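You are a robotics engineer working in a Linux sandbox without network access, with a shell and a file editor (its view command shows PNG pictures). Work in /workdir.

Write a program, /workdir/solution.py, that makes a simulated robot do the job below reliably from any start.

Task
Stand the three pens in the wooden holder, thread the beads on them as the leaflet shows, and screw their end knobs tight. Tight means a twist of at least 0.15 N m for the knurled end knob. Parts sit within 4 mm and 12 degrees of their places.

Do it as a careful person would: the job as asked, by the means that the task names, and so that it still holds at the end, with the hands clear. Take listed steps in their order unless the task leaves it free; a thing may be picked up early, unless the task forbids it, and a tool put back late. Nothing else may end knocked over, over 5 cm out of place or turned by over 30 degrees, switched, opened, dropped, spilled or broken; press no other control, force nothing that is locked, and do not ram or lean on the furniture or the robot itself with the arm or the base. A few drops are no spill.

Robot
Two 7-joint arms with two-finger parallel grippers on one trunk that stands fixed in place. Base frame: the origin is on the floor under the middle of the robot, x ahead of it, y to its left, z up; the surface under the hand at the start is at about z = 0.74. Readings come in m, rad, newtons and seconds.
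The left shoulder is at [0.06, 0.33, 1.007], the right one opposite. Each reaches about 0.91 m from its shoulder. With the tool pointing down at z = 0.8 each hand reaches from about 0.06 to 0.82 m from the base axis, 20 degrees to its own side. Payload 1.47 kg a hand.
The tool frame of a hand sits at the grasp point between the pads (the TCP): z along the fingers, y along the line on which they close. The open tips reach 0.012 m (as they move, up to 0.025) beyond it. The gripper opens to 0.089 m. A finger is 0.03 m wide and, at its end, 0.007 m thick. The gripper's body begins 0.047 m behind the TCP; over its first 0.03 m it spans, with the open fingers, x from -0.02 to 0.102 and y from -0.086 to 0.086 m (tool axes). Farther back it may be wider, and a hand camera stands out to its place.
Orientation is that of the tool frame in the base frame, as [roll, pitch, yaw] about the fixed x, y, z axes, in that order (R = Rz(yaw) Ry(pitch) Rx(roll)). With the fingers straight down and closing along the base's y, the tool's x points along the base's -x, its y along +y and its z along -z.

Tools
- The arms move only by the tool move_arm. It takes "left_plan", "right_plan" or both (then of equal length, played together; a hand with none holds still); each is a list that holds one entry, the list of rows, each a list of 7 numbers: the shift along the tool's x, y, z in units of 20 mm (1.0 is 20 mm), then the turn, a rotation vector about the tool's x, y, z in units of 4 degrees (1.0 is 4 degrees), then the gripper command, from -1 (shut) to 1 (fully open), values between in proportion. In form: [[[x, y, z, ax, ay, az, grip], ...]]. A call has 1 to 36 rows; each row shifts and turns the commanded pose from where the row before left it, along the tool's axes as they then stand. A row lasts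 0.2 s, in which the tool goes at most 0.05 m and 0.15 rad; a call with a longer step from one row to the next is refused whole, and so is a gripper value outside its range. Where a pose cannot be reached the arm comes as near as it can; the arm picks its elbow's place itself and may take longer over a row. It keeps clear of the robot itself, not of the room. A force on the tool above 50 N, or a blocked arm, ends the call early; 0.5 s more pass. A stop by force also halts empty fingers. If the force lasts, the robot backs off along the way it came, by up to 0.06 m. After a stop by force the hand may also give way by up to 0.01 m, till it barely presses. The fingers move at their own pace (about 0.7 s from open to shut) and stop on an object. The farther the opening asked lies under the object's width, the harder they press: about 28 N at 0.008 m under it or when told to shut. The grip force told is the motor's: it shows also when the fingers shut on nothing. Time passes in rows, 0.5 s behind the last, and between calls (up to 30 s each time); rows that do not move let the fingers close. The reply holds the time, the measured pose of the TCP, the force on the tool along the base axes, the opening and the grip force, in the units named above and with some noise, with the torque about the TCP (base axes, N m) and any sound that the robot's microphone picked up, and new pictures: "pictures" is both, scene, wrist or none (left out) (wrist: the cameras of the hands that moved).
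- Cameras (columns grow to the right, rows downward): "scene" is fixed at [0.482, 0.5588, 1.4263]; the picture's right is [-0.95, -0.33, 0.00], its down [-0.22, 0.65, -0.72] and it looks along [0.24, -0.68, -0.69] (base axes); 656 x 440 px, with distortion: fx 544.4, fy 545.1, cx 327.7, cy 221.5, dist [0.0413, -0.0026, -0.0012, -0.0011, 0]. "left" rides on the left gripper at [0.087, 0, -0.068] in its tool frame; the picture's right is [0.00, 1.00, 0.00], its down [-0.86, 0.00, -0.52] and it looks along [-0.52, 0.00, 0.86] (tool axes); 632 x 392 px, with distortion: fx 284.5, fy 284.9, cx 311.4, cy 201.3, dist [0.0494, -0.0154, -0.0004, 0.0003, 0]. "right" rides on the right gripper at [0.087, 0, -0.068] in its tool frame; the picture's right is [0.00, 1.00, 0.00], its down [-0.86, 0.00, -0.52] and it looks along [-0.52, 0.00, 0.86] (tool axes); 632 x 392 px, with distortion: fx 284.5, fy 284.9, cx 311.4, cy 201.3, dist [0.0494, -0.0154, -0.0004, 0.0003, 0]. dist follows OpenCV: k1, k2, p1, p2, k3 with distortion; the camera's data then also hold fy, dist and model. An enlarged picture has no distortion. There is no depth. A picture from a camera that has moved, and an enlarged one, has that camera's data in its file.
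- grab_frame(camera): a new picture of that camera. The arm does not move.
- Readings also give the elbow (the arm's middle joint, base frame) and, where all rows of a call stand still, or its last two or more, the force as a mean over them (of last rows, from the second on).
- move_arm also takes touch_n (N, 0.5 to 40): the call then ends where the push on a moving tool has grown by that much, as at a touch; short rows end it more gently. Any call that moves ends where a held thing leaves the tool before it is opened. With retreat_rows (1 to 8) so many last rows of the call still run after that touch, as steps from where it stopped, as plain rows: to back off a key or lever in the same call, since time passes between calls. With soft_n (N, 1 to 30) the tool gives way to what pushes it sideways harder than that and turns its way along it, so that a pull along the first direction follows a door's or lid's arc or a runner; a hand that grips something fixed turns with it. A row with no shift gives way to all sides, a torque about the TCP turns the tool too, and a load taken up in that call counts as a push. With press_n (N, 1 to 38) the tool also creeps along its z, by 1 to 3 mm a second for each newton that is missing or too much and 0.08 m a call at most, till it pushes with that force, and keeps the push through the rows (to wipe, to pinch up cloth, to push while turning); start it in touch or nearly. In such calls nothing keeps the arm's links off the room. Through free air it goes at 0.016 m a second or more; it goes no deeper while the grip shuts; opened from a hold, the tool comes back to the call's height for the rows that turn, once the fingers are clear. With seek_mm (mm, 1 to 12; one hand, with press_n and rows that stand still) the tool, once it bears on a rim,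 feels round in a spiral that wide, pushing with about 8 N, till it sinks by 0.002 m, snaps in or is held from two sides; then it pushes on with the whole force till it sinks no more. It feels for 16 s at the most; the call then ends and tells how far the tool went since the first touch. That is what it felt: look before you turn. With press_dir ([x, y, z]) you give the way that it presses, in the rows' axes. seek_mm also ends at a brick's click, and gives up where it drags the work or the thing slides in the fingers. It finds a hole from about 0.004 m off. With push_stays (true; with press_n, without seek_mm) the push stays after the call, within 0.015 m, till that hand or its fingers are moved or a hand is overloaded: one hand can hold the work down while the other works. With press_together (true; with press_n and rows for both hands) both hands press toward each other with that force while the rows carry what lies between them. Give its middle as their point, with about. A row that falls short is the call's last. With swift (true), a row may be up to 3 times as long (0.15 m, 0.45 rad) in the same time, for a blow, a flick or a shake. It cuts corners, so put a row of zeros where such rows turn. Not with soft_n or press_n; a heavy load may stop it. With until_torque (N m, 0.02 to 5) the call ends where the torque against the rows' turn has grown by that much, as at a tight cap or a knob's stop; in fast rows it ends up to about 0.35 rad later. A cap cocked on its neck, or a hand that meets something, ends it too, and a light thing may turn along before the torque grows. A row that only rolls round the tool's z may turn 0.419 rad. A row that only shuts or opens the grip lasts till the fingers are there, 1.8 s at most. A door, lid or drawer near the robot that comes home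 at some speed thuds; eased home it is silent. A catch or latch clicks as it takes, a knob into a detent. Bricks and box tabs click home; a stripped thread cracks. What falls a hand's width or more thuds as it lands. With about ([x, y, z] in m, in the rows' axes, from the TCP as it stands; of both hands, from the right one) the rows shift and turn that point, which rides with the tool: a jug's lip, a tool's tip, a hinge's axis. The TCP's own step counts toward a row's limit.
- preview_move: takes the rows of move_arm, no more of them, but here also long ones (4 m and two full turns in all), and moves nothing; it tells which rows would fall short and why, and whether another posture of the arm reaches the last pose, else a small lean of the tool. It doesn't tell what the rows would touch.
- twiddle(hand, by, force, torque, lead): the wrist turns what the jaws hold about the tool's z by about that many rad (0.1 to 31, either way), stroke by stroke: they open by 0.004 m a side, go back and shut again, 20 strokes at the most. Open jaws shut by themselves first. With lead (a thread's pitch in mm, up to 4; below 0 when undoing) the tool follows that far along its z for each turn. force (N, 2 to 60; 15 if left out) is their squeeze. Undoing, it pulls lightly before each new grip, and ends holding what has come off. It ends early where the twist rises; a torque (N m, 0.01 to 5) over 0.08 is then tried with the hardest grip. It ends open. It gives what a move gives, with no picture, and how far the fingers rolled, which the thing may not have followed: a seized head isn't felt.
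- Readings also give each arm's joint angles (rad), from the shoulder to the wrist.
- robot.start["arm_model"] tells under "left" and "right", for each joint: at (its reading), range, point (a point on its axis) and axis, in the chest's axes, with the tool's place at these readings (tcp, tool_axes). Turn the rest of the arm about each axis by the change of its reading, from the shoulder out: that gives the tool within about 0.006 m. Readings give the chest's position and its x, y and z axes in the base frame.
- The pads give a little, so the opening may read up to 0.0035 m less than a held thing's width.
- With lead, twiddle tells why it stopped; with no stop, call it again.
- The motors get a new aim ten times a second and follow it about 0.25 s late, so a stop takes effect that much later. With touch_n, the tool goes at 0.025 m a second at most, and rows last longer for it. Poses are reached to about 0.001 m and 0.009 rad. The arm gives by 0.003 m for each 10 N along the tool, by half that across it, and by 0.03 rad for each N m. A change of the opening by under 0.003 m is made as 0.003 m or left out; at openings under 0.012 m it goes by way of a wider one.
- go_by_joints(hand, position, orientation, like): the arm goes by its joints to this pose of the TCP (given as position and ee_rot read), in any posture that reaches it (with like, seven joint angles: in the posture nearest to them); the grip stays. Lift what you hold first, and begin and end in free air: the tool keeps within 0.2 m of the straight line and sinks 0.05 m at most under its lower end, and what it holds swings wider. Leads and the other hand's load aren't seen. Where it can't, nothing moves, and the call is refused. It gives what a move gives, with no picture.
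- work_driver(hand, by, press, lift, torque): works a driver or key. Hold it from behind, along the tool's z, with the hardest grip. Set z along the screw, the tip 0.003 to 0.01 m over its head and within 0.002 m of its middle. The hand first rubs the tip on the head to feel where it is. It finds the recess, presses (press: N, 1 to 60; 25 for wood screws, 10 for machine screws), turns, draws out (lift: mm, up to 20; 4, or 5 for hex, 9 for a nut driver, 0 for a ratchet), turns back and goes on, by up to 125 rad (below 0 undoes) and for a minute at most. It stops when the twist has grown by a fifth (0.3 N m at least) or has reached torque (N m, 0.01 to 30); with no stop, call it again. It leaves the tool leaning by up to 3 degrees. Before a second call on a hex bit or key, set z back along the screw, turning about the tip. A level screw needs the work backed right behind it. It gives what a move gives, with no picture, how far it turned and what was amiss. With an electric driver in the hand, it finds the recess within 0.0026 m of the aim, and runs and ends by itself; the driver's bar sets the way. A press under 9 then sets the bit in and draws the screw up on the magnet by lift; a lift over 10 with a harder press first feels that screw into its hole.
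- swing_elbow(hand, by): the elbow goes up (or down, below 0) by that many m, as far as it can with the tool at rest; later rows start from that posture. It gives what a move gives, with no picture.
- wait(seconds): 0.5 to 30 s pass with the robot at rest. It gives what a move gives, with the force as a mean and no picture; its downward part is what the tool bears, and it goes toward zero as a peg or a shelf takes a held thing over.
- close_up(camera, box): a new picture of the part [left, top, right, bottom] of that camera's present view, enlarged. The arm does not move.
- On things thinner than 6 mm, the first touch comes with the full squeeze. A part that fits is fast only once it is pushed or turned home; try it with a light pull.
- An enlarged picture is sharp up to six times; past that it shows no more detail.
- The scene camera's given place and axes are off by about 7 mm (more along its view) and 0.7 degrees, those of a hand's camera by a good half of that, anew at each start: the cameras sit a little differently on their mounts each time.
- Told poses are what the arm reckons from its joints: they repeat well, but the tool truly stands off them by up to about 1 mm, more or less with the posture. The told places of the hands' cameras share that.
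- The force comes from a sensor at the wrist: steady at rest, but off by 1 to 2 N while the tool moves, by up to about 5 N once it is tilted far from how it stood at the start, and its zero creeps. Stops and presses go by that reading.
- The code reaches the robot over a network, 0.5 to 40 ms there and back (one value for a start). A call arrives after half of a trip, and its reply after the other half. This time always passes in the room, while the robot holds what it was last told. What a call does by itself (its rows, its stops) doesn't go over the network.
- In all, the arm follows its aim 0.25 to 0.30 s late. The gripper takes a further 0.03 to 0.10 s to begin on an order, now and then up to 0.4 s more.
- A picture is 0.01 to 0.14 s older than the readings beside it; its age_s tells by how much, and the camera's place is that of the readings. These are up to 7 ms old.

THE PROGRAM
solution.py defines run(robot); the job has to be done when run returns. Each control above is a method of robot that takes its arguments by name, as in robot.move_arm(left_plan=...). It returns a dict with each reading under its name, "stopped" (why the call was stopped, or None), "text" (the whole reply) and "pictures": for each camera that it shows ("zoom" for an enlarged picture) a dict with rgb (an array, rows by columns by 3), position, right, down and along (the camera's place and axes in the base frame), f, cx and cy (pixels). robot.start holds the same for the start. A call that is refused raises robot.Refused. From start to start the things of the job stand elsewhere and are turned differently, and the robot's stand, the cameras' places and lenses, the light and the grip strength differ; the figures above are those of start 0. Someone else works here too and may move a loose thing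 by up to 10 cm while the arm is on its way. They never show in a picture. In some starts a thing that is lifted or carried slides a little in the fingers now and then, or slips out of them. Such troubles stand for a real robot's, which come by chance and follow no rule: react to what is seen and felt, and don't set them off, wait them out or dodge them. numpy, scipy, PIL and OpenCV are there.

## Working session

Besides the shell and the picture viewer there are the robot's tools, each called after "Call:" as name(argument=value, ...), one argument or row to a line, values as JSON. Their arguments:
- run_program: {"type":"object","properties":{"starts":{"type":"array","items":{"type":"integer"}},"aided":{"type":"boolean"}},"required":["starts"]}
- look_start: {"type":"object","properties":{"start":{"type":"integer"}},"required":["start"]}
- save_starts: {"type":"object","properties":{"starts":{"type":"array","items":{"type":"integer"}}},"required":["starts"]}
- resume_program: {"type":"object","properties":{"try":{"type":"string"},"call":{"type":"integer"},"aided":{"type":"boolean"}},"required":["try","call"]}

Start 0 reads:
clock: 0.0
left_position: [0.4249, 0.1836, 1.0435]
left_ee_rot: [-3.141, 0.0, 3.142]
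left_contact_force: [0.0, 0.0, 0.0]
left_ft_torque: [0.0, 0.0, 0.0]
left_grip_width: 0.0888
left_grasp_force: 0.1
left_joint angles: [0.684, -0.304, -0.262, 2.119, -0.08, 1.316, -2.688]
left_elbow: [0.0381, 0.365, 1.3019]
right_position: [0.4189, -0.197, 1.0752]
right_ee_rot: [-3.14, 0.0, -3.142]
right_contact_force: [0.0, 0.0, 0.0]
right_ft_torque: [0.0, 0.0, 0.0]
right_grip_width: 0.0888
right_grasp_force: 0.1
right_joint angles: [1.414, -0.529, -0.808, 2.042, -0.377, 1.491, -2.431]
right_elbow: [0.0791, -0.4509, 1.2782]
chest position: [-0.0001, -0.0001, 1.0068]
chest axes: [[1.0, 0.0004, 0.0], [-0.0004, 1.0, 0.0], [0.0, 0.0, 1.0]]
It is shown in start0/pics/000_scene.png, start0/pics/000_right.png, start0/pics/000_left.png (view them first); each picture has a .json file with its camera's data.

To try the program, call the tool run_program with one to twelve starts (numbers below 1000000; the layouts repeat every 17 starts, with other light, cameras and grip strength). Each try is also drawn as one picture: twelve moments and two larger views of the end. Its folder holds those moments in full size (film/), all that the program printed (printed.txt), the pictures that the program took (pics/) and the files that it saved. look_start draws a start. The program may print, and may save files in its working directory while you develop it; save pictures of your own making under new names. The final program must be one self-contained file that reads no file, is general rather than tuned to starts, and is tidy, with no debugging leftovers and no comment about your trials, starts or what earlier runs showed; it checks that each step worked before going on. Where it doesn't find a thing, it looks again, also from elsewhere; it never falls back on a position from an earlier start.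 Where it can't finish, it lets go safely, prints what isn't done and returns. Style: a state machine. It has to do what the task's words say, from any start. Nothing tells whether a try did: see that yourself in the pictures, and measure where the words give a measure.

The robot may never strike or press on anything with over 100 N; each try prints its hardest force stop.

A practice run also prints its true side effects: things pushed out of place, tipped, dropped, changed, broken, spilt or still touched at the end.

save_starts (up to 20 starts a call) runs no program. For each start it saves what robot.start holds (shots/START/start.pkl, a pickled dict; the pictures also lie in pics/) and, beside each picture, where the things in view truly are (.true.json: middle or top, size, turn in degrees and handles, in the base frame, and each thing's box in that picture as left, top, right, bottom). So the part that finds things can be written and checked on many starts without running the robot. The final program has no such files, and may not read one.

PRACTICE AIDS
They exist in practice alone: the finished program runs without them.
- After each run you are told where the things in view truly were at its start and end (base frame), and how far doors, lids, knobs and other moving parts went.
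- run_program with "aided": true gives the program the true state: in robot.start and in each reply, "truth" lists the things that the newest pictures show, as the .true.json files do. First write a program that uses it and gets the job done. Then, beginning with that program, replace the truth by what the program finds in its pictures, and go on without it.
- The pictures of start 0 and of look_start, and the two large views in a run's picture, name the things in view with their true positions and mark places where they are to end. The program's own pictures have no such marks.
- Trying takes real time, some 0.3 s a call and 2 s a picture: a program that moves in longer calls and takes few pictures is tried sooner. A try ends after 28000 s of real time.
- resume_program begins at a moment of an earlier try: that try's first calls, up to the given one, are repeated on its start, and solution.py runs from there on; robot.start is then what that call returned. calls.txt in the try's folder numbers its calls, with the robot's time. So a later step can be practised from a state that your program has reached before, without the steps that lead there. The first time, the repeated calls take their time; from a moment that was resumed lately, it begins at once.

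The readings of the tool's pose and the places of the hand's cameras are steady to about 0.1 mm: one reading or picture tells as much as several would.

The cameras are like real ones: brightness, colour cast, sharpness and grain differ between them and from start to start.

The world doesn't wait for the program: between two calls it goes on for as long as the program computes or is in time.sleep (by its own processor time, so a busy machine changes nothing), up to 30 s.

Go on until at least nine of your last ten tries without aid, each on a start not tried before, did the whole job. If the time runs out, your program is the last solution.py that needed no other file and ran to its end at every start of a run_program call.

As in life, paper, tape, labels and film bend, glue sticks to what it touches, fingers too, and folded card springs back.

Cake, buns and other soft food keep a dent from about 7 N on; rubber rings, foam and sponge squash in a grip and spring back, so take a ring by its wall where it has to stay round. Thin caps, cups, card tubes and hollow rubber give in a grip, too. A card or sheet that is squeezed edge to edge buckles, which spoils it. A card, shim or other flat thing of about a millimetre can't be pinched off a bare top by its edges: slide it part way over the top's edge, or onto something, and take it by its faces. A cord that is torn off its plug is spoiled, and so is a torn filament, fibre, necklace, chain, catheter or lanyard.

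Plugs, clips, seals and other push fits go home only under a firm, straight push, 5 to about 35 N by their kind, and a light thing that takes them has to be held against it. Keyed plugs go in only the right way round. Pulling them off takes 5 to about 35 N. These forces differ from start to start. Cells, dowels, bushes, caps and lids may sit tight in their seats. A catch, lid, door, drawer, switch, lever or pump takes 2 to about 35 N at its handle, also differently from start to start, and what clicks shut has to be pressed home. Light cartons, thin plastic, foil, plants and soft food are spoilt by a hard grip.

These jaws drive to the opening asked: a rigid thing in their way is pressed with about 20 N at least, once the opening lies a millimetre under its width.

```bash
cd /workdir && ls -laR . | head -50 && for f in start0/pics/*.json; do echo $f; cat $f; echo; done; nproc; free -g; python3 -V
```

```text
.:
total 16
drwxr-xr-x  4 agent agent 4096 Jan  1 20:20 .
drwxr-xr-x 22 root  root  4096 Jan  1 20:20 ..
drwxr-xr-x  2 agent agent 4096 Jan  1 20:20 pics
drwxr-xr-x  3 agent agent 4096 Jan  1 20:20 start0

./pics:
total 8
drwxr-xr-x 2 agent agent 4096 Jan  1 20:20 .
drwxr-xr-x 4 agent agent 4096 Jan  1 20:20 ..

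./start0:
total 12
drwxr-xr-x 3 agent agent 4096 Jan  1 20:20 .
drwxr-xr-x 4 agent agent 4096 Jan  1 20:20 ..
drwxr-xr-x 2 agent agent 4096 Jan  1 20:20 pics

./start0/pics:
total 1052
drwxr-xr-x 2 agent agent   4096 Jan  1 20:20 .
drwxr-xr-x 3 agent agent   4096 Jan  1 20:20 ..
-rw-r--r-- 1 agent agent    273 Jan  1  1970 000_left.json
-rw-r--r-- 1 agent agent 346304 Jan  1  1970 000_left.png
-rw-r--r-- 1 agent agent    275 Jan  1  1970 000_right.json
-rw-r--r-- 1 agent agent 340856 Jan  1  1970 000_right.png
-rw-r--r-- 1 agent agent    277 Jan  1  1970 000_scene.json
-rw-r--r-- 1 agent agent 361152 Jan  1  1970 000_scene.png
start0/pics/000_left.json
{"position": [0.3383, 0.1843, 1.1112], "right": [-0.0001, 1.0, 0.0004], "down": [0.8559, -0.0001, 0.517], "along": [0.517, 0.0004, -0.8559], "f": 284.5, "cx": 311.4, "cy": 201.3, "fy": 284.9, "dist": [0.0494, -0.0154, -0.0004, 0.0003, 0], "model": "radial", "age_s": 0.086}
start0/pics/000_right.json
{"position": [0.3319, -0.1959, 1.1435], "right": [0.0003, 1.0, -0.002], "down": [0.8559, 0.0007, 0.5172], "along": [0.5172, -0.0019, -0.8559], "f": 284.5, "cx": 311.4, "cy": 201.3, "fy": 284.9, "dist": [0.0494, -0.0154, -0.0004, 0.0003, 0], "model": "radial", "age_s": 0.095}
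start0/pics/000_scene.json
{"position": [0.482, 0.5588, 1.4263], "right": [-0.9456, -0.3255, 0.0], "down": [-0.2248, 0.653, -0.7232], "along": [0.2354, -0.6838, -0.6906], "f": 544.4, "cx": 327.7, "cy": 221.5, "fy": 545.1, "dist": [0.0413, -0.0026, -0.0012, -0.0011, 0], "model": "radial", "age_s": 0.073}
2
               total        used        free      shared  buff/cache   available
Mem:               3           0           3           0           0           3
Swap:              0           0           0
Python 3.13.15
```

View /workdir/start0/pics/000_scene.png

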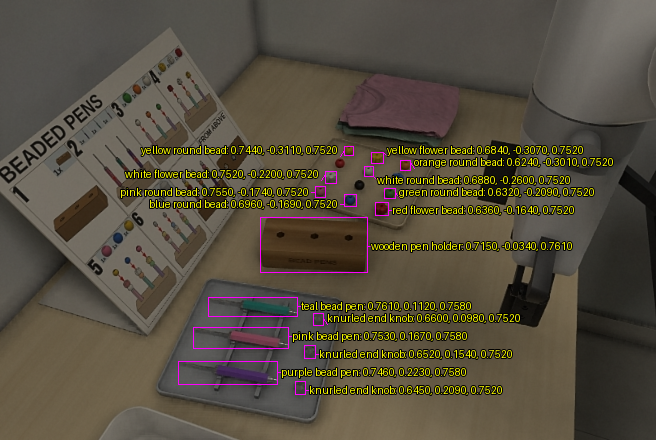

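View /workdir/start0/pics/000_right.png

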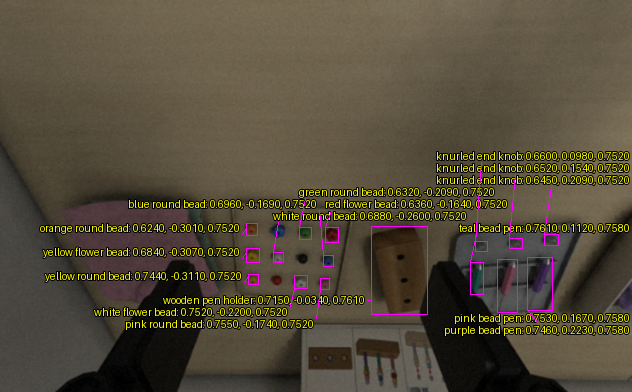

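View /workdir/start0/pics/000_left.png

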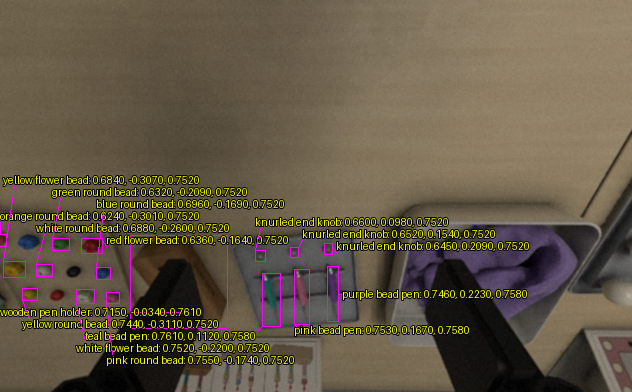

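Call:
save_starts(
  starts=[0,1,2,3,4,5,6,7,8,9,10,11,12,13,14,15,16],
)

```text
shots/0: start.pkl, pics/000_scene.true.json, pics/000_right.true.json, pics/000_left.true.json
shots/1: start.pkl, pics/000_scene.true.json, pics/000_right.true.json, pics/000_left.true.json
shots/2: start.pkl, pics/000_scene.true.json, pics/000_right.true.json, pics/000_left.true.json
shots/3: start.pkl, pics/000_scene.true.json, pics/000_right.true.json, pics/000_left.true.json
shots/4: start.pkl, pics/000_scene.true.json, pics/000_right.true.json, pics/000_left.true.json
shots/5: start.pkl, pics/000_scene.true.json, pics/000_right.true.json, pics/000_left.true.json
shots/6: start.pkl, pics/000_scene.true.json, pics/000_right.true.json, pics/000_left.true.json
shots/7: start.pkl, pics/000_scene.true.json, pics/000_right.true.json, pics/000_left.true.json
shots/8: start.pkl, pics/000_scene.true.json, pics/000_right.true.json, pics/000_left.true.json
shots/9: start.pkl, pics/000_scene.true.json, pics/000_right.true.json, pics/000_left.true.json
shots/10: start.pkl, pics/000_scene.true.json, pics/000_right.true.json, pics/000_left.true.json
shots/11: start.pkl, pics/000_scene.true.json, pics/000_right.true.json, pics/000_left.true.json
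shots/12: start.pkl, pics/000_scene.true.json, pics/000_right.true.json, pics/000_left.true.json
shots/13: start.pkl, pics/000_scene.true.json, pics/000_right.true.json, pics/000_left.true.json
shots/14: start.pkl, pics/000_scene.true.json, pics/000_right.true.json, pics/000_left.true.json
shots/15: start.pkl, pics/000_scene.true.json, pics/000_right.true.json, pics/000_left.true.json
shots/16: start.pkl, pics/000_scene.true.json, pics/000_right.true.json, pics/000_left.true.json
```

```bash
cd /workdir && ls -R shots/0 && cat shots/0/pics/000_scene.true.json && python3 -c "
import pickle
d=pickle.load(open('shots/0/start.pkl','rb'))
for k,v in d.items():
    if k=='pictures':
        for c,p in v.items():
            print(c,{a:(b.shape if hasattr(b,'shape') else b) for a,b in p.items()})
    else: print(k,':',v)
"; pip list 2>/dev/null
```

```text
shots/0:
pics
start.pkl

shots/0/pics:
000_left.json
000_left.png
000_left.true.json
000_right.json
000_right.png
000_right.true.json
000_scene.json
000_scene.png
000_scene.true.json
{"time_s": 0.0, "things": [{"name": "wooden pen holder", "centre": [0.715, -0.034, 0.761], "size": [0.17, 0.075, 0.042], "yaw": -165.0, "tilt": 0, "foot_top_z": [0.74, 0.782], "box": [260, 217, 367, 272]}, {"name": "pink bead pen", "centre": [0.753, 0.167, 0.758], "size": [0.012, 0.014, 0.14], "yaw": 8.0, "tilt": 90, "foot_top_z": [0.752, 0.764], "box": [193, 327, 288, 348]}, {"name": "white round bead", "centre": [0.688, -0.26, 0.752], "size": [0.019, 0.019, 0.016], "yaw": -95.0, "tilt": 0, "foot_top_z": [0.744, 0.76], "box": [364, 166, 373, 176]}, {"name": "red flower bead", "centre": [0.636, -0.164, 0.752], "size": [0.023, 0.023, 0.016], "yaw": -95.0, "tilt": 0, "foot_top_z": [0.744, 0.76], "box": [375, 202, 388, 215]}, {"name": "yellow round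 bead", "centre": [0.744, -0.311, 0.752], "size": [0.019, 0.019, 0.016], "yaw": -95.0, "tilt": 0, "foot_top_z": [0.744, 0.76], "box": [344, 146, 353, 155]}, {"name": "teal bead pen", "centre": [0.761, 0.112, 0.758], "size": [0.012, 0.014, 0.14], "yaw": 8.0, "tilt": 90, "foot_top_z": [0.752, 0.764], "box": [208, 297, 297, 316]}, {"name": "orange round bead", "centre": [0.624, -0.301, 0.752], "size": [0.019, 0.019, 0.016], "yaw": -95.0, "tilt": 0, "foot_top_z": [0.744, 0.76], "box": [400, 160, 410, 170]}, {"name": "white flower bead", "centre": [0.752, -0.22, 0.752], "size": [0.023, 0.023, 0.016], "yaw": -95.0, "tilt": 0, "foot_top_z": [0.744, 0.76], "box": [325, 171, 336, 183]}, {"name": "blue round bead", "centre": [0.696, -0.169, 0.752], "size": [0.019, 0.019, 0.016], "yaw": -95.0, "tilt": 0, "foot_top_z": [0.744, 0.76], "box": [344, 194, 356, 206]}, {"name": "purple bead pen", "centre": [0.746, 0.223, 0.758], "size": [0.012, 0.014, 0.14], "yaw": 8.0, "tilt": 90, "foot_top_z": [0.752, 0.764], "box": [178, 361, 277, 384]}, {"name": "green round bead", "centre": [0.632, -0.209, 0.752], "size": [0.019, 0.019, 0.016], "yaw": -95.0, "tilt": 0, "foot_top_z": [0.744, 0.76], "box": [384, 188, 395, 198]}, {"name": "yellow flower bead", "centre": [0.684, -0.307, 0.752], "size": [0.023, 0.023, 0.016], "yaw": -95.0, "tilt": 0, "foot_top_z": [0.744, 0.76], "box": [371, 152, 383, 163]}, {"name": "pink round bead", "centre": [0.755, -0.174, 0.752], "size": [0.019, 0.019, 0.016], "yaw": -95.0, "tilt": 0, "foot_top_z": [0.744, 0.76], "box": [315, 186, 325, 197]}, {"name": "knurled end knob", "centre": [0.645, 0.209, 0.752], "size": [0.014, 0.014, 0.016], "yaw": 98.0, "tilt": 0, "foot_top_z": [0.744, 0.76], "box": [295, 381, 305, 394]}, {"name": "knurled end knob", "centre": [0.652, 0.154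, 0.752], "size": [0.014, 0.014, 0.016], "yaw": 98.0, "tilt": 0, "foot_top_z": [0.744, 0.76], "box": [304, 345, 315, 358]}, {"name": "knurled end knob", "centre": [0.66, 0.098, 0.752], "size": [0.014, 0.014, 0.016], "yaw": 98.0, "tilt": 0, "foot_top_z": [0.744, 0.76], "box": [313, 313, 323, 325]}]}stopped : None
text : clock: 0.0
left_position: [0.4249, 0.1836, 1.0435]
left_ee_rot: [-3.141, 0.0, 3.142]
left_contact_force: [0.0, 0.0, 0.0]
left_ft_torque: [0.0, 0.0, 0.0]
left_grip_width: 0.0888
left_grasp_force: 0.1
left_joint angles: [0.684, -0.304, -0.262, 2.119, -0.08, 1.316, -2.688]
left_elbow: [0.0381, 0.365, 1.3019]
right_position: [0.4189, -0.197, 1.0752]
right_ee_rot: [-3.14, 0.0, -3.142]
right_contact_force: [0.0, 0.0, 0.0]
right_ft_torque: [0.0, 0.0, 0.0]
right_grip_width: 0.0888
right_grasp_force: 0.1
right_joint angles: [1.414, -0.529, -0.808, 2.042, -0.377, 1.491, -2.431]
right_elbow: [0.0791, -0.4509, 1.2782]
chest position: [-0.0001, -0.0001, 1.0068]
chest axes: [[1.0, 0.0004, 0.0], [-0.0004, 1.0, 0.0], [0.0, 0.0, 1.0]]
clock : 0.0
left_position : [0.4249, 0.1836, 1.0435]
left_ee_rot : [-3.141, 0.0, 3.142]
left_contact_force : [0.0, 0.0, 0.0]
left_ft_torque : [0.0, 0.0, 0.0]
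left_grip_width : 0.0888
left_grasp_force : 0.1
left_joint angles : [0.684, -0.304, -0.262, 2.119, -0.08, 1.316, -2.688]
left_elbow : [0.0381, 0.365, 1.3019]
right_position : [0.4189, -0.197, 1.0752]
right_ee_rot : [-3.14, 0.0, -3.142]
right_contact_force : [0.0, 0.0, 0.0]
right_ft_torque : [0.0, 0.0, 0.0]
right_grip_width : 0.0888
right_grasp_force : 0.1
right_joint angles : [1.414, -0.529, -0.808, 2.042, -0.377, 1.491, -2.431]
right_elbow : [0.0791, -0.4509, 1.2782]
chest position : [-0.0001, -0.0001, 1.0068]
chest axes : [[1.0, 0.0004, 0.0], [-0.0004, 1.0, 0.0], [0.0, 0.0, 1.0]]
scene {'position': (3,), 'right': (3,), 'down': (3,), 'along': (3,), 'f': 544.4, 'cx': 327.7, 'cy': 221.5, 'fy': 545.1, 'dist': (5,), 'model': 'radial', 'age_s': 0.073, 'rgb': (440, 656, 3)}
right {'position': (3,), 'right': (3,), 'down': (3,), 'along': (3,), 'f': 284.5, 'cx': 311.4, 'cy': 201.3, 'fy': 284.9, 'dist': (5,), 'model': 'radial', 'age_s': 0.095, 'rgb': (392, 632, 3)}
left {'position': (3,), 'right': (3,), 'down': (3,), 'along': (3,), 'f': 284.5, 'cx': 311.4, 'cy': 201.3, 'fy': 284.9, 'dist': (5,), 'model': 'radial', 'age_s': 0.086, 'rgb': (392, 632, 3)}
arm_model : {'left': {'at': [0.68382, -0.30299, -0.26145, 2.11953, -0.07994, 1.31615, -2.68746], 'range': [[-3.05433, 3.05433], [-2.02458, 2.05949], [-3.05433, 3.05433], [-0.05236, 3.15905], [-3.05433, 3.05433], [-1.65806, 3.10669], [-3.05433, 3.05433]], 'point': [[0.06, 0.33, 0.0], [0.06, 0.33, 0.0], [-0.0077, 0.3852, 0.2797], [0.0383, 0.3652, 0.2948], [0.3564, 0.2168, 0.2832], [0.3564, 0.2168, 0.2832], [0.4247, 0.1835, 0.1862]], 'axis': [[0.0, 0.0, -1.0], [0.6318, 0.7752, 0.0], [0.2312, -0.1885, -0.9545], [0.4191, 0.9047, -0.0771], [-0.8697, 0.4243, 0.252], [0.4385, 0.8987, 0.0001], [0.0, -0.0002, 1.0]], 'slides': [False, False, False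, False, False, False, False], 'tcp': [0.4247, 0.1835, 0.0364], 'tool_axes': [[-1.0, -0.0001, 0.0], [-0.0001, 1.0, 0.0002], [0.0, 0.0002, -1.0]]}, 'right': {'at': [1.41302, -0.52918, -0.80861, 2.04221, -0.37682, 1.49016, -2.43107], 'range': [[-3.05433, 3.05433], [-2.02458, 2.05949], [-3.05433, 3.05433], [-0.05236, 3.15905], [-3.05433, 3.05433], [-1.65806, 3.10669], [-3.05433, 3.05433]], 'point': [[0.06, -0.33, 0.0], [0.06, -0.33, 0.0], [0.0368, -0.4761, 0.2529], [0.0792, -0.4512, 0.2712], [0.361, -0.2463, 0.3152], [0.361, -0.2463, 0.3152], [0.4187, -0.197, 0.2181]], 'axis': [[0.0, 0.0, 1.0], [-0.9876, 0.1571, 0.0], [-0.0793, -0.4986, 0.8632], [-0.5839, 0.7251, 0.3652], [0.7558, 0.6497, -0.0814], [-0.652, 0.7583, -0.0016], [0.0004, -0.0018, -1.0]], 'slides': [False, False, False, False, False, False, False], 'tcp': [0.4187, -0.1972, 0.0683], 'tool_axes': [[-1.0, 0.0004, -0.0004], [0.0004, 1.0, -0.0018], [0.0004, -0.0018, -1.0]]}}
```

```bash
cd /workdir && mkdir -p v && cat > mont.py <<'EOF'
import pickle, numpy as np, cv2, sys
from PIL import Image
def load(s): return pickle.load(open(f'shots/{s}/start.pkl','rb'))
for g,ss in enumerate([range(0,6),range(6,12),range(12,17)]):
    ims=[]
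    for s in ss:
        im=load(s)['pictures']['scene']['rgb'].copy()
        im=np.clip(im.astype(float)*min(2.0,200/np.percentile(im,98)),0,255).astype(np.uint8)
        cv2.putText(im,str(s),(5,25),0,0.9,(255,0,0),2)
        ims.append(im)
    while len(ims)<6: ims.append(np.zeros_like(ims[0]))
    H=max(i.shape[0] for i in ims);W=max(i.shape[1] for i in ims)
    ims=[np.pad(i,((0,H-i.shape[0]),(0,W-i.shape[1]),(0,0))) for i in ims]
    Image.fromarray(np.vstack([np.hstack(ims[:3]),np.hstack(ims[3:])])).save(f'v/m{g}.png')
import json
for s in range(17):
    d=load(s)
    t=json.load(open(f'shots/{s}/pics/000_scene.true.json'))['things']
    print('==',s,d['left_position'],d['right_position'],d['chest position'],np.round(d['pictures']['scene']['position'],3),d['pictures']['scene']['rgb'].shape,d['pictures']['left']['rgb'].shape,d['pictures']['left']['f'])
    print('  '+'; '.join(f"{x['name'].replace(' bead','').replace('knurled end ','')} {x['centre'][0]},{x['centre'][1]} y{x['yaw']:.0f}" for x in t if 'round' not in x['name'] and 'knob' not in x['name']), t[0]['size'],t[0]['foot_top_z'])
    print('  ',[x['name'].replace(' bead','') for x in t if 'round' in x['name']])
EOF
python3 mont.py
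```

```text
== 0 [0.4249, 0.1836, 1.0435] [0.4189, -0.197, 1.0752] [-0.0001, -0.0001, 1.0068] [0.482 0.559 1.426] (440, 656, 3) (392, 632, 3) 284.5
  wooden pen holder 0.715,-0.034 y-165; pink pen 0.753,0.167 y8; red flower 0.636,-0.164 y-95; teal pen 0.761,0.112 y8; white flower 0.752,-0.22 y-95; purple pen 0.746,0.223 y8; yellow flower 0.684,-0.307 y-95 [0.17, 0.075, 0.042] [0.74, 0.782]
   ['white round', 'yellow round', 'orange round', 'blue round', 'green round', 'pink round']
== 1 [0.4312, 0.1682, 1.0135] [0.4275, -0.1781, 1.0731] [-0.0001, 0.0, 1.007] [0.347 0.034 1.676] (440, 656, 3) (392, 632, 3) 284.5
  wooden pen holder 0.66,-0.028 y-13; pink pen 0.727,0.181 y12; red flower 0.634,-0.174 y-84; teal pen 0.738,0.126 y12; white flower 0.758,-0.207 y-84; purple pen 0.715,0.236 y12; yellow flower 0.709,-0.305 y-84 [0.17, 0.075, 0.042] [0.74, 0.782]
   ['white round', 'yellow round', 'orange round', 'blue round', 'green round', 'pink round']
== 2 [0.4372, 0.152, 1.0066] [0.4345, -0.1606, 1.0166] [0.0, 0.0001, 1.0071] [ 0.405 -0.173  1.707] (440, 656, 3) (392, 632, 3) 284.5
  wooden pen holder 0.632,0.023 y-5; pink pen 0.708,0.225 y3; red flower 0.563,-0.109 y-94; teal pen 0.711,0.169 y3; white flower 0.679,-0.164 y-94; purple pen 0.705,0.281 y3; yellow flower 0.613,-0.252 y-94 [0.17, 0.075, 0.042] [0.74, 0.782]
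   ['white round', 'yellow round', 'orange round', 'blue round', 'green round', 'pink round']
== 3 [0.4431, 0.1337, 1.0043] [0.3717, -0.276, 1.0935] [-0.0001, 0.0, 1.0068] [ 0.231 -0.072  1.696] (440, 656, 3) (392, 632, 3) 284.5
  wooden pen holder 0.633,-0.073 y-169; pink pen 0.657,0.149 y-2; red flower 0.515,-0.2 y-91; teal pen 0.655,0.093 y-2; white flower 0.634,-0.249 y-91; purple pen 0.658,0.205 y-2; yellow flower 0.572,-0.339 y-91 [0.17, 0.075, 0.042] [0.74, 0.782]
   ['white round', 'yellow round', 'orange round', 'blue round', 'green round', 'pink round']
== 4 [0.4148, 0.2062, 1.0236] [0.4087, -0.2173, 1.0484] [-0.0, -0.0001, 1.0069] [0.376 0.052 1.718] (440, 656, 3) (392, 632, 3) 284.5
  wooden pen holder 0.662,0.021 y88; pink pen 0.65,0.226 y-2; red flower 0.575,-0.118 y-89; teal pen 0.648,0.17 y-2; white flower 0.696,-0.162 y-89; purple pen 0.652,0.282 y-2; yellow flower 0.637,-0.255 y-89 [0.17, 0.075, 0.042] [0.74, 0.782]
   ['white round', 'yellow round', 'orange round', 'blue round', 'green round', 'pink round']
== 5 [0.3706, 0.1286, 1.0851] [0.4146, -0.2064, 1.0664] [0.0001, -0.0, 1.0071] [0.372 0.605 1.411] (440, 656, 3) (392, 632, 3) 284.5
  wooden pen holder 0.643,-0.013 y80; pink pen 0.64,0.197 y0; red flower 0.547,-0.16 y-93; teal pen 0.64,0.141 y0; white flower 0.664,-0.213 y-93; purple pen 0.64,0.253 y0; yellow flower 0.599,-0.301 y-93 [0.17, 0.075, 0.042] [0.74, 0.782]
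   ['white round', 'yellow round', 'orange round', 'blue round', 'green round', 'pink round']
== 6 [0.3811, 0.089, 1.0924] [0.3921, -0.2455, 1.0968] [-0.0, -0.0, 1.007] [0.337 0.108 1.675] (440, 656, 3) (392, 632, 3) 284.5
  wooden pen holder 0.617,-0.133 y-117; pink pen 0.658,0.088 y3; red flower 0.558,-0.284 y-90; teal pen 0.662,0.032 y3; white flower 0.678,-0.33 y-90; purple pen 0.655,0.144 y3; yellow flower 0.618,-0.422 y-90 [0.17, 0.075, 0.042] [0.74, 0.782]
   ['white round', 'yellow round', 'orange round', 'blue round', 'green round', 'pink round']
== 7 [0.4373, 0.2313, 1.0905] [0.413, -0.2091, 1.0357] [-0.0, -0.0001, 1.007] [0.369 0.031 1.706] (440, 656, 3) (392, 632, 3) 284.5
  wooden pen holder 0.71,0.028 y7; pink pen 0.7,0.221 y-11; red flower 0.567,-0.122 y-83; teal pen 0.689,0.166 y-11; white flower 0.692,-0.152 y-83; purple pen 0.711,0.276 y-11; yellow flower 0.645,-0.251 y-83 [0.17, 0.075, 0.042] [0.74, 0.782]
   ['white round', 'yellow round', 'orange round', 'blue round', 'green round', 'pink round']
== 8 [0.4437, 0.1308, 1.0122] [0.2451, -0.5592, 1.0572] [-0.0001, 0.0001, 1.0069] [ 0.29  -0.458  1.796] (440, 656, 3) (392, 632, 3) 284.5
  wooden pen holder 0.663,-0.078 y74; pink pen 0.68,0.143 y-3; red flower 0.638,-0.22 y-89; teal pen 0.677,0.087 y-3; white flower 0.758,-0.265 y-89; purple pen 0.682,0.199 y-3; yellow flower 0.699,-0.358 y-89 [0.17, 0.075, 0.042] [0.74, 0.782]
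   ['white round', 'yellow round', 'orange round', 'blue round', 'green round', 'pink round']
== 9 [0.4156, 0.2044, 1.0741] [0.4214, -0.1925, 1.0704] [0.0, -0.0001, 1.0071] [0.388 0.142 1.715] (440, 656, 3) (392, 632, 3) 284.5
  wooden pen holder 0.666,0.025 y62; pink pen 0.653,0.237 y-1; red flower 0.608,-0.134 y-90; teal pen 0.652,0.181 y-1; white flower 0.728,-0.18 y-90; purple pen 0.654,0.293 y-1; yellow flower 0.668,-0.272 y-90 [0.17, 0.075, 0.042] [0.74, 0.782]
   ['white round', 'yellow round', 'orange round', 'blue round', 'green round', 'pink round']
== 10 [0.4296, 0.1717, 1.0479] [0.2577, -0.5471, 1.0939] [-0.0002, -0.0, 1.0071] [ 0.319 -0.096  1.863] (440, 656, 3) (392, 632, 3) 284.5
  wooden pen holder 0.612,-0.016 y153; pink pen 0.651,0.19 y4; red flower 0.575,-0.181 y-91; teal pen 0.655,0.134 y4; white flower 0.694,-0.229 y-91; purple pen 0.647,0.246 y4; yellow flower 0.633,-0.32 y-91 [0.17, 0.075, 0.042] [0.74, 0.782]
   ['white round', 'yellow round', 'orange round', 'blue round', 'green round', 'pink round']
== 11 [0.4412, 0.3009, 1.0002] [0.4389, -0.1461, 1.029] [0.0, 0.0, 1.0071] [0.251 0.139 1.685] (440, 656, 3) (392, 632, 3) 284.5
  wooden pen holder 0.635,0.086 y-175; pink pen 0.613,0.3 y1; red flower 0.507,-0.055 y-93; teal pen 0.614,0.244 y1; white flower 0.625,-0.107 y-93; purple pen 0.612,0.356 y1; yellow flower 0.561,-0.196 y-93 [0.17, 0.075, 0.042] [0.74, 0.782]
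   ['white round', 'yellow round', 'orange round', 'blue round', 'green round', 'pink round']
== 12 [0.3717, 0.1228, 1.085] [0.4023, -0.229, 1.0703] [0.0001, 0.0001, 1.0068] [ 0.355 -0.053  1.703] (440, 656, 3) (392, 632, 3) 284.5
  wooden pen holder 0.779,-0.081 y-130; pink pen 0.754,0.135 y-3; red flower 0.642,-0.231 y-86; teal pen 0.751,0.079 y-3; white flower 0.765,-0.268 y-86; purple pen 0.757,0.191 y-3; yellow flower 0.713,-0.364 y-86 [0.17, 0.075, 0.042] [0.74, 0.782]
   ['white round', 'yellow round', 'orange round', 'blue round', 'green round', 'pink round']
== 13 [0.424, 0.1858, 1.0643] [0.4798, -0.1234, 1.0542] [-0.0, 0.0001, 1.007] [0.369 0.159 1.717] (440, 656, 3) (392, 632, 3) 284.5
  wooden pen holder 0.636,0.075 y164; pink pen 0.616,0.272 y-13; red flower 0.53,-0.066 y-81; teal pen 0.603,0.217 y-13; white flower 0.656,-0.092 y-81; purple pen 0.629,0.326 y-13; yellow flower 0.611,-0.192 y-81 [0.17, 0.075, 0.042] [0.74, 0.782]
   ['white round', 'yellow round', 'orange round', 'blue round', 'green round', 'pink round']
== 14 [0.4415, 0.1396, 1.0626] [0.5864, -0.3053, 1.0168] [-0.0, 0.0001, 1.007] [0.449 0.012 1.711] (440, 656, 3) (392, 632, 3) 284.5
  wooden pen holder 0.666,-0.031 y-178; pink pen 0.694,0.153 y-5; red flower 0.581,-0.164 y-91; teal pen 0.689,0.097 y-5; white flower 0.7,-0.211 y-91; purple pen 0.699,0.208 y-5; yellow flower 0.639,-0.303 y-91 [0.17, 0.075, 0.042] [0.74, 0.782]
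   ['white round', 'yellow round', 'orange round', 'blue round', 'green round', 'pink round']
== 15 [0.4357, 0.1562, 1.0311] [0.4374, -0.1513, 1.0449] [-0.0002, -0.0, 1.0072] [0.411 0.189 1.697] (440, 656, 3) (392, 632, 3) 284.5
  wooden pen holder 0.696,0.073 y174; pink pen 0.663,0.236 y1; red flower 0.591,-0.116 y-96; teal pen 0.664,0.18 y1; white flower 0.706,-0.175 y-96; purple pen 0.663,0.292 y1; yellow flower 0.636,-0.26 y-96 [0.17, 0.075, 0.042] [0.74, 0.782]
   ['white round', 'yellow round', 'orange round', 'blue round', 'green round', 'pink round']
== 16 [0.446, 0.1241, 1.0199] [0.4119, -0.2113, 1.0363] [-0.0001, -0.0001, 1.0069] [0.429 0.109 1.702] (440, 656, 3) (392, 632, 3) 284.5
  wooden pen holder 0.722,-0.016 y-4; pink pen 0.703,0.171 y-6; red flower 0.612,-0.159 y-91; teal pen 0.697,0.115 y-6; white flower 0.731,-0.207 y-91; purple pen 0.709,0.226 y-6; yellow flower 0.669,-0.298 y-91 [0.17, 0.075, 0.042] [0.74, 0.782]
   ['white round', 'yellow round', 'orange round', 'blue round', 'green round', 'pink round']
```

View /workdir/v/m0.png

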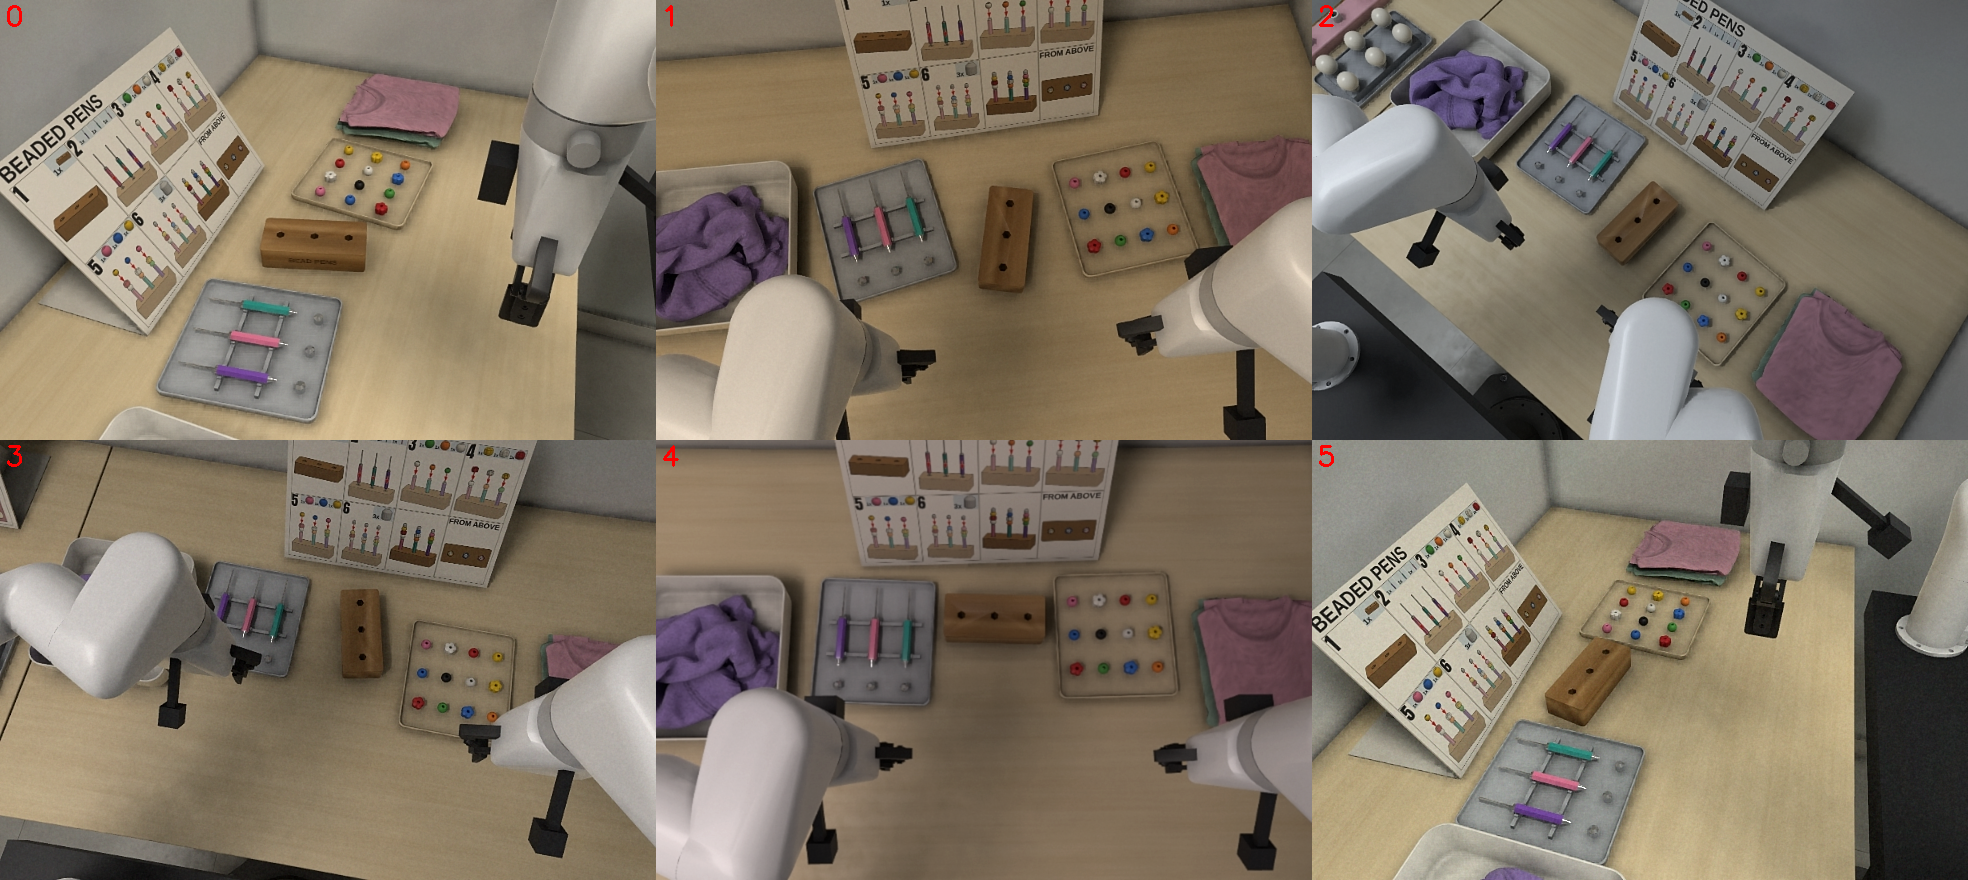

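View /workdir/v/m1.png

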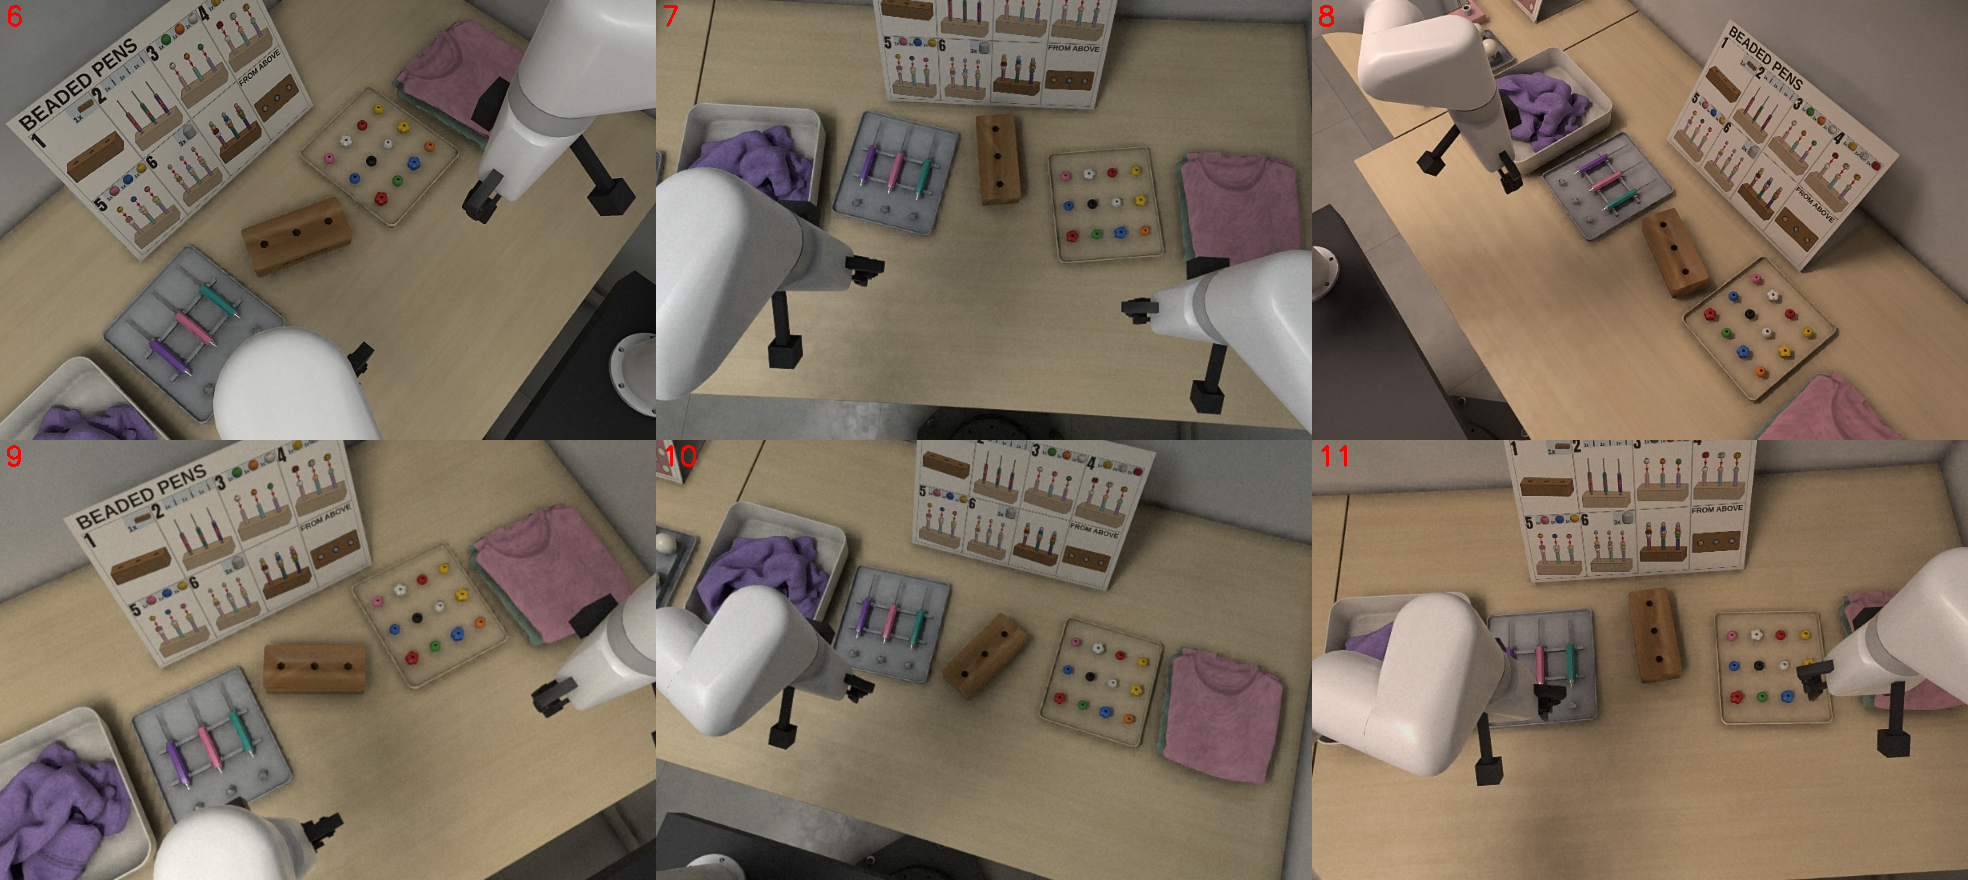

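View /workdir/v/m2.png

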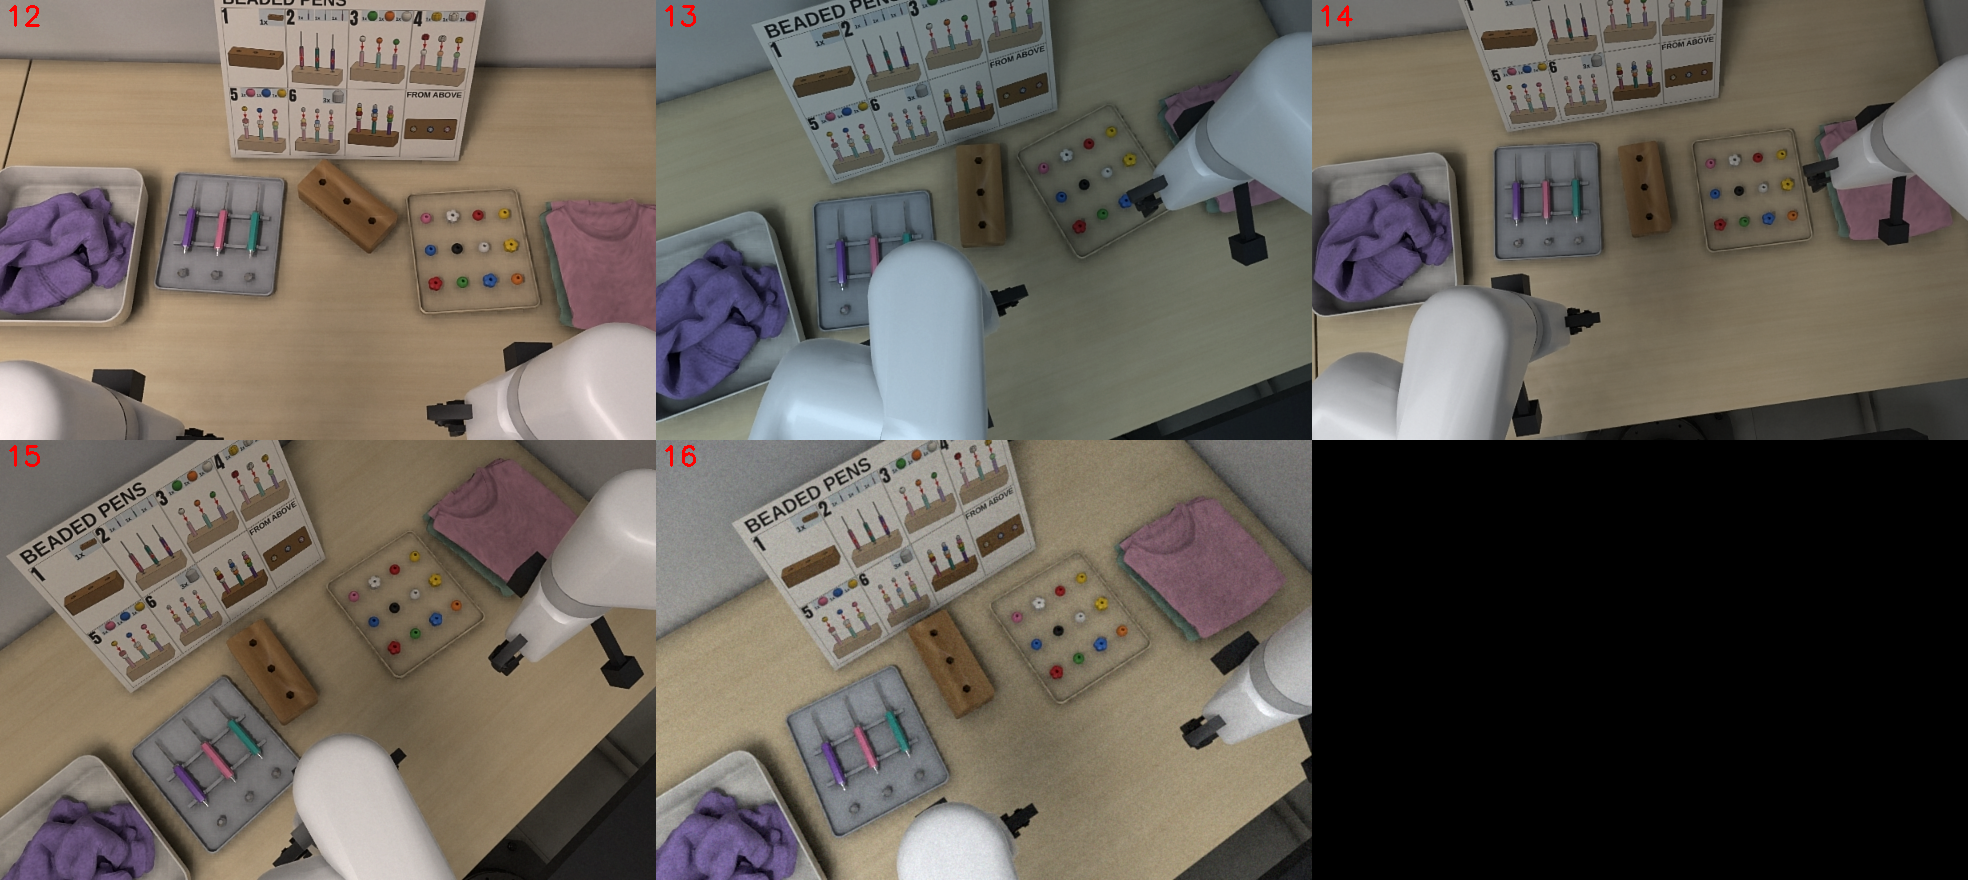

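```bash
cd /workdir && cat > solution.py <<'EOF'
import numpy as np
def run(robot):
    boxes=[[210,0,490,170],[215,0,355,90],[345,0,490,90],[220,80,355,165],[340,80,475,165],[290,155,405,255],[150,165,295,300],[400,180,545,320],[195,175,265,290]]
    for b in boxes:
        r=robot.close_up(camera='scene',box=b)
        p=r['pictures']['zoom']
        print(b,{a:(v.shape if a=='rgb' else v) for a,v in p.items()})
    print(r['text'])
    print([m for m in dir(robot) if not m.startswith('_')])
EOF
```

```text
(no output)
```

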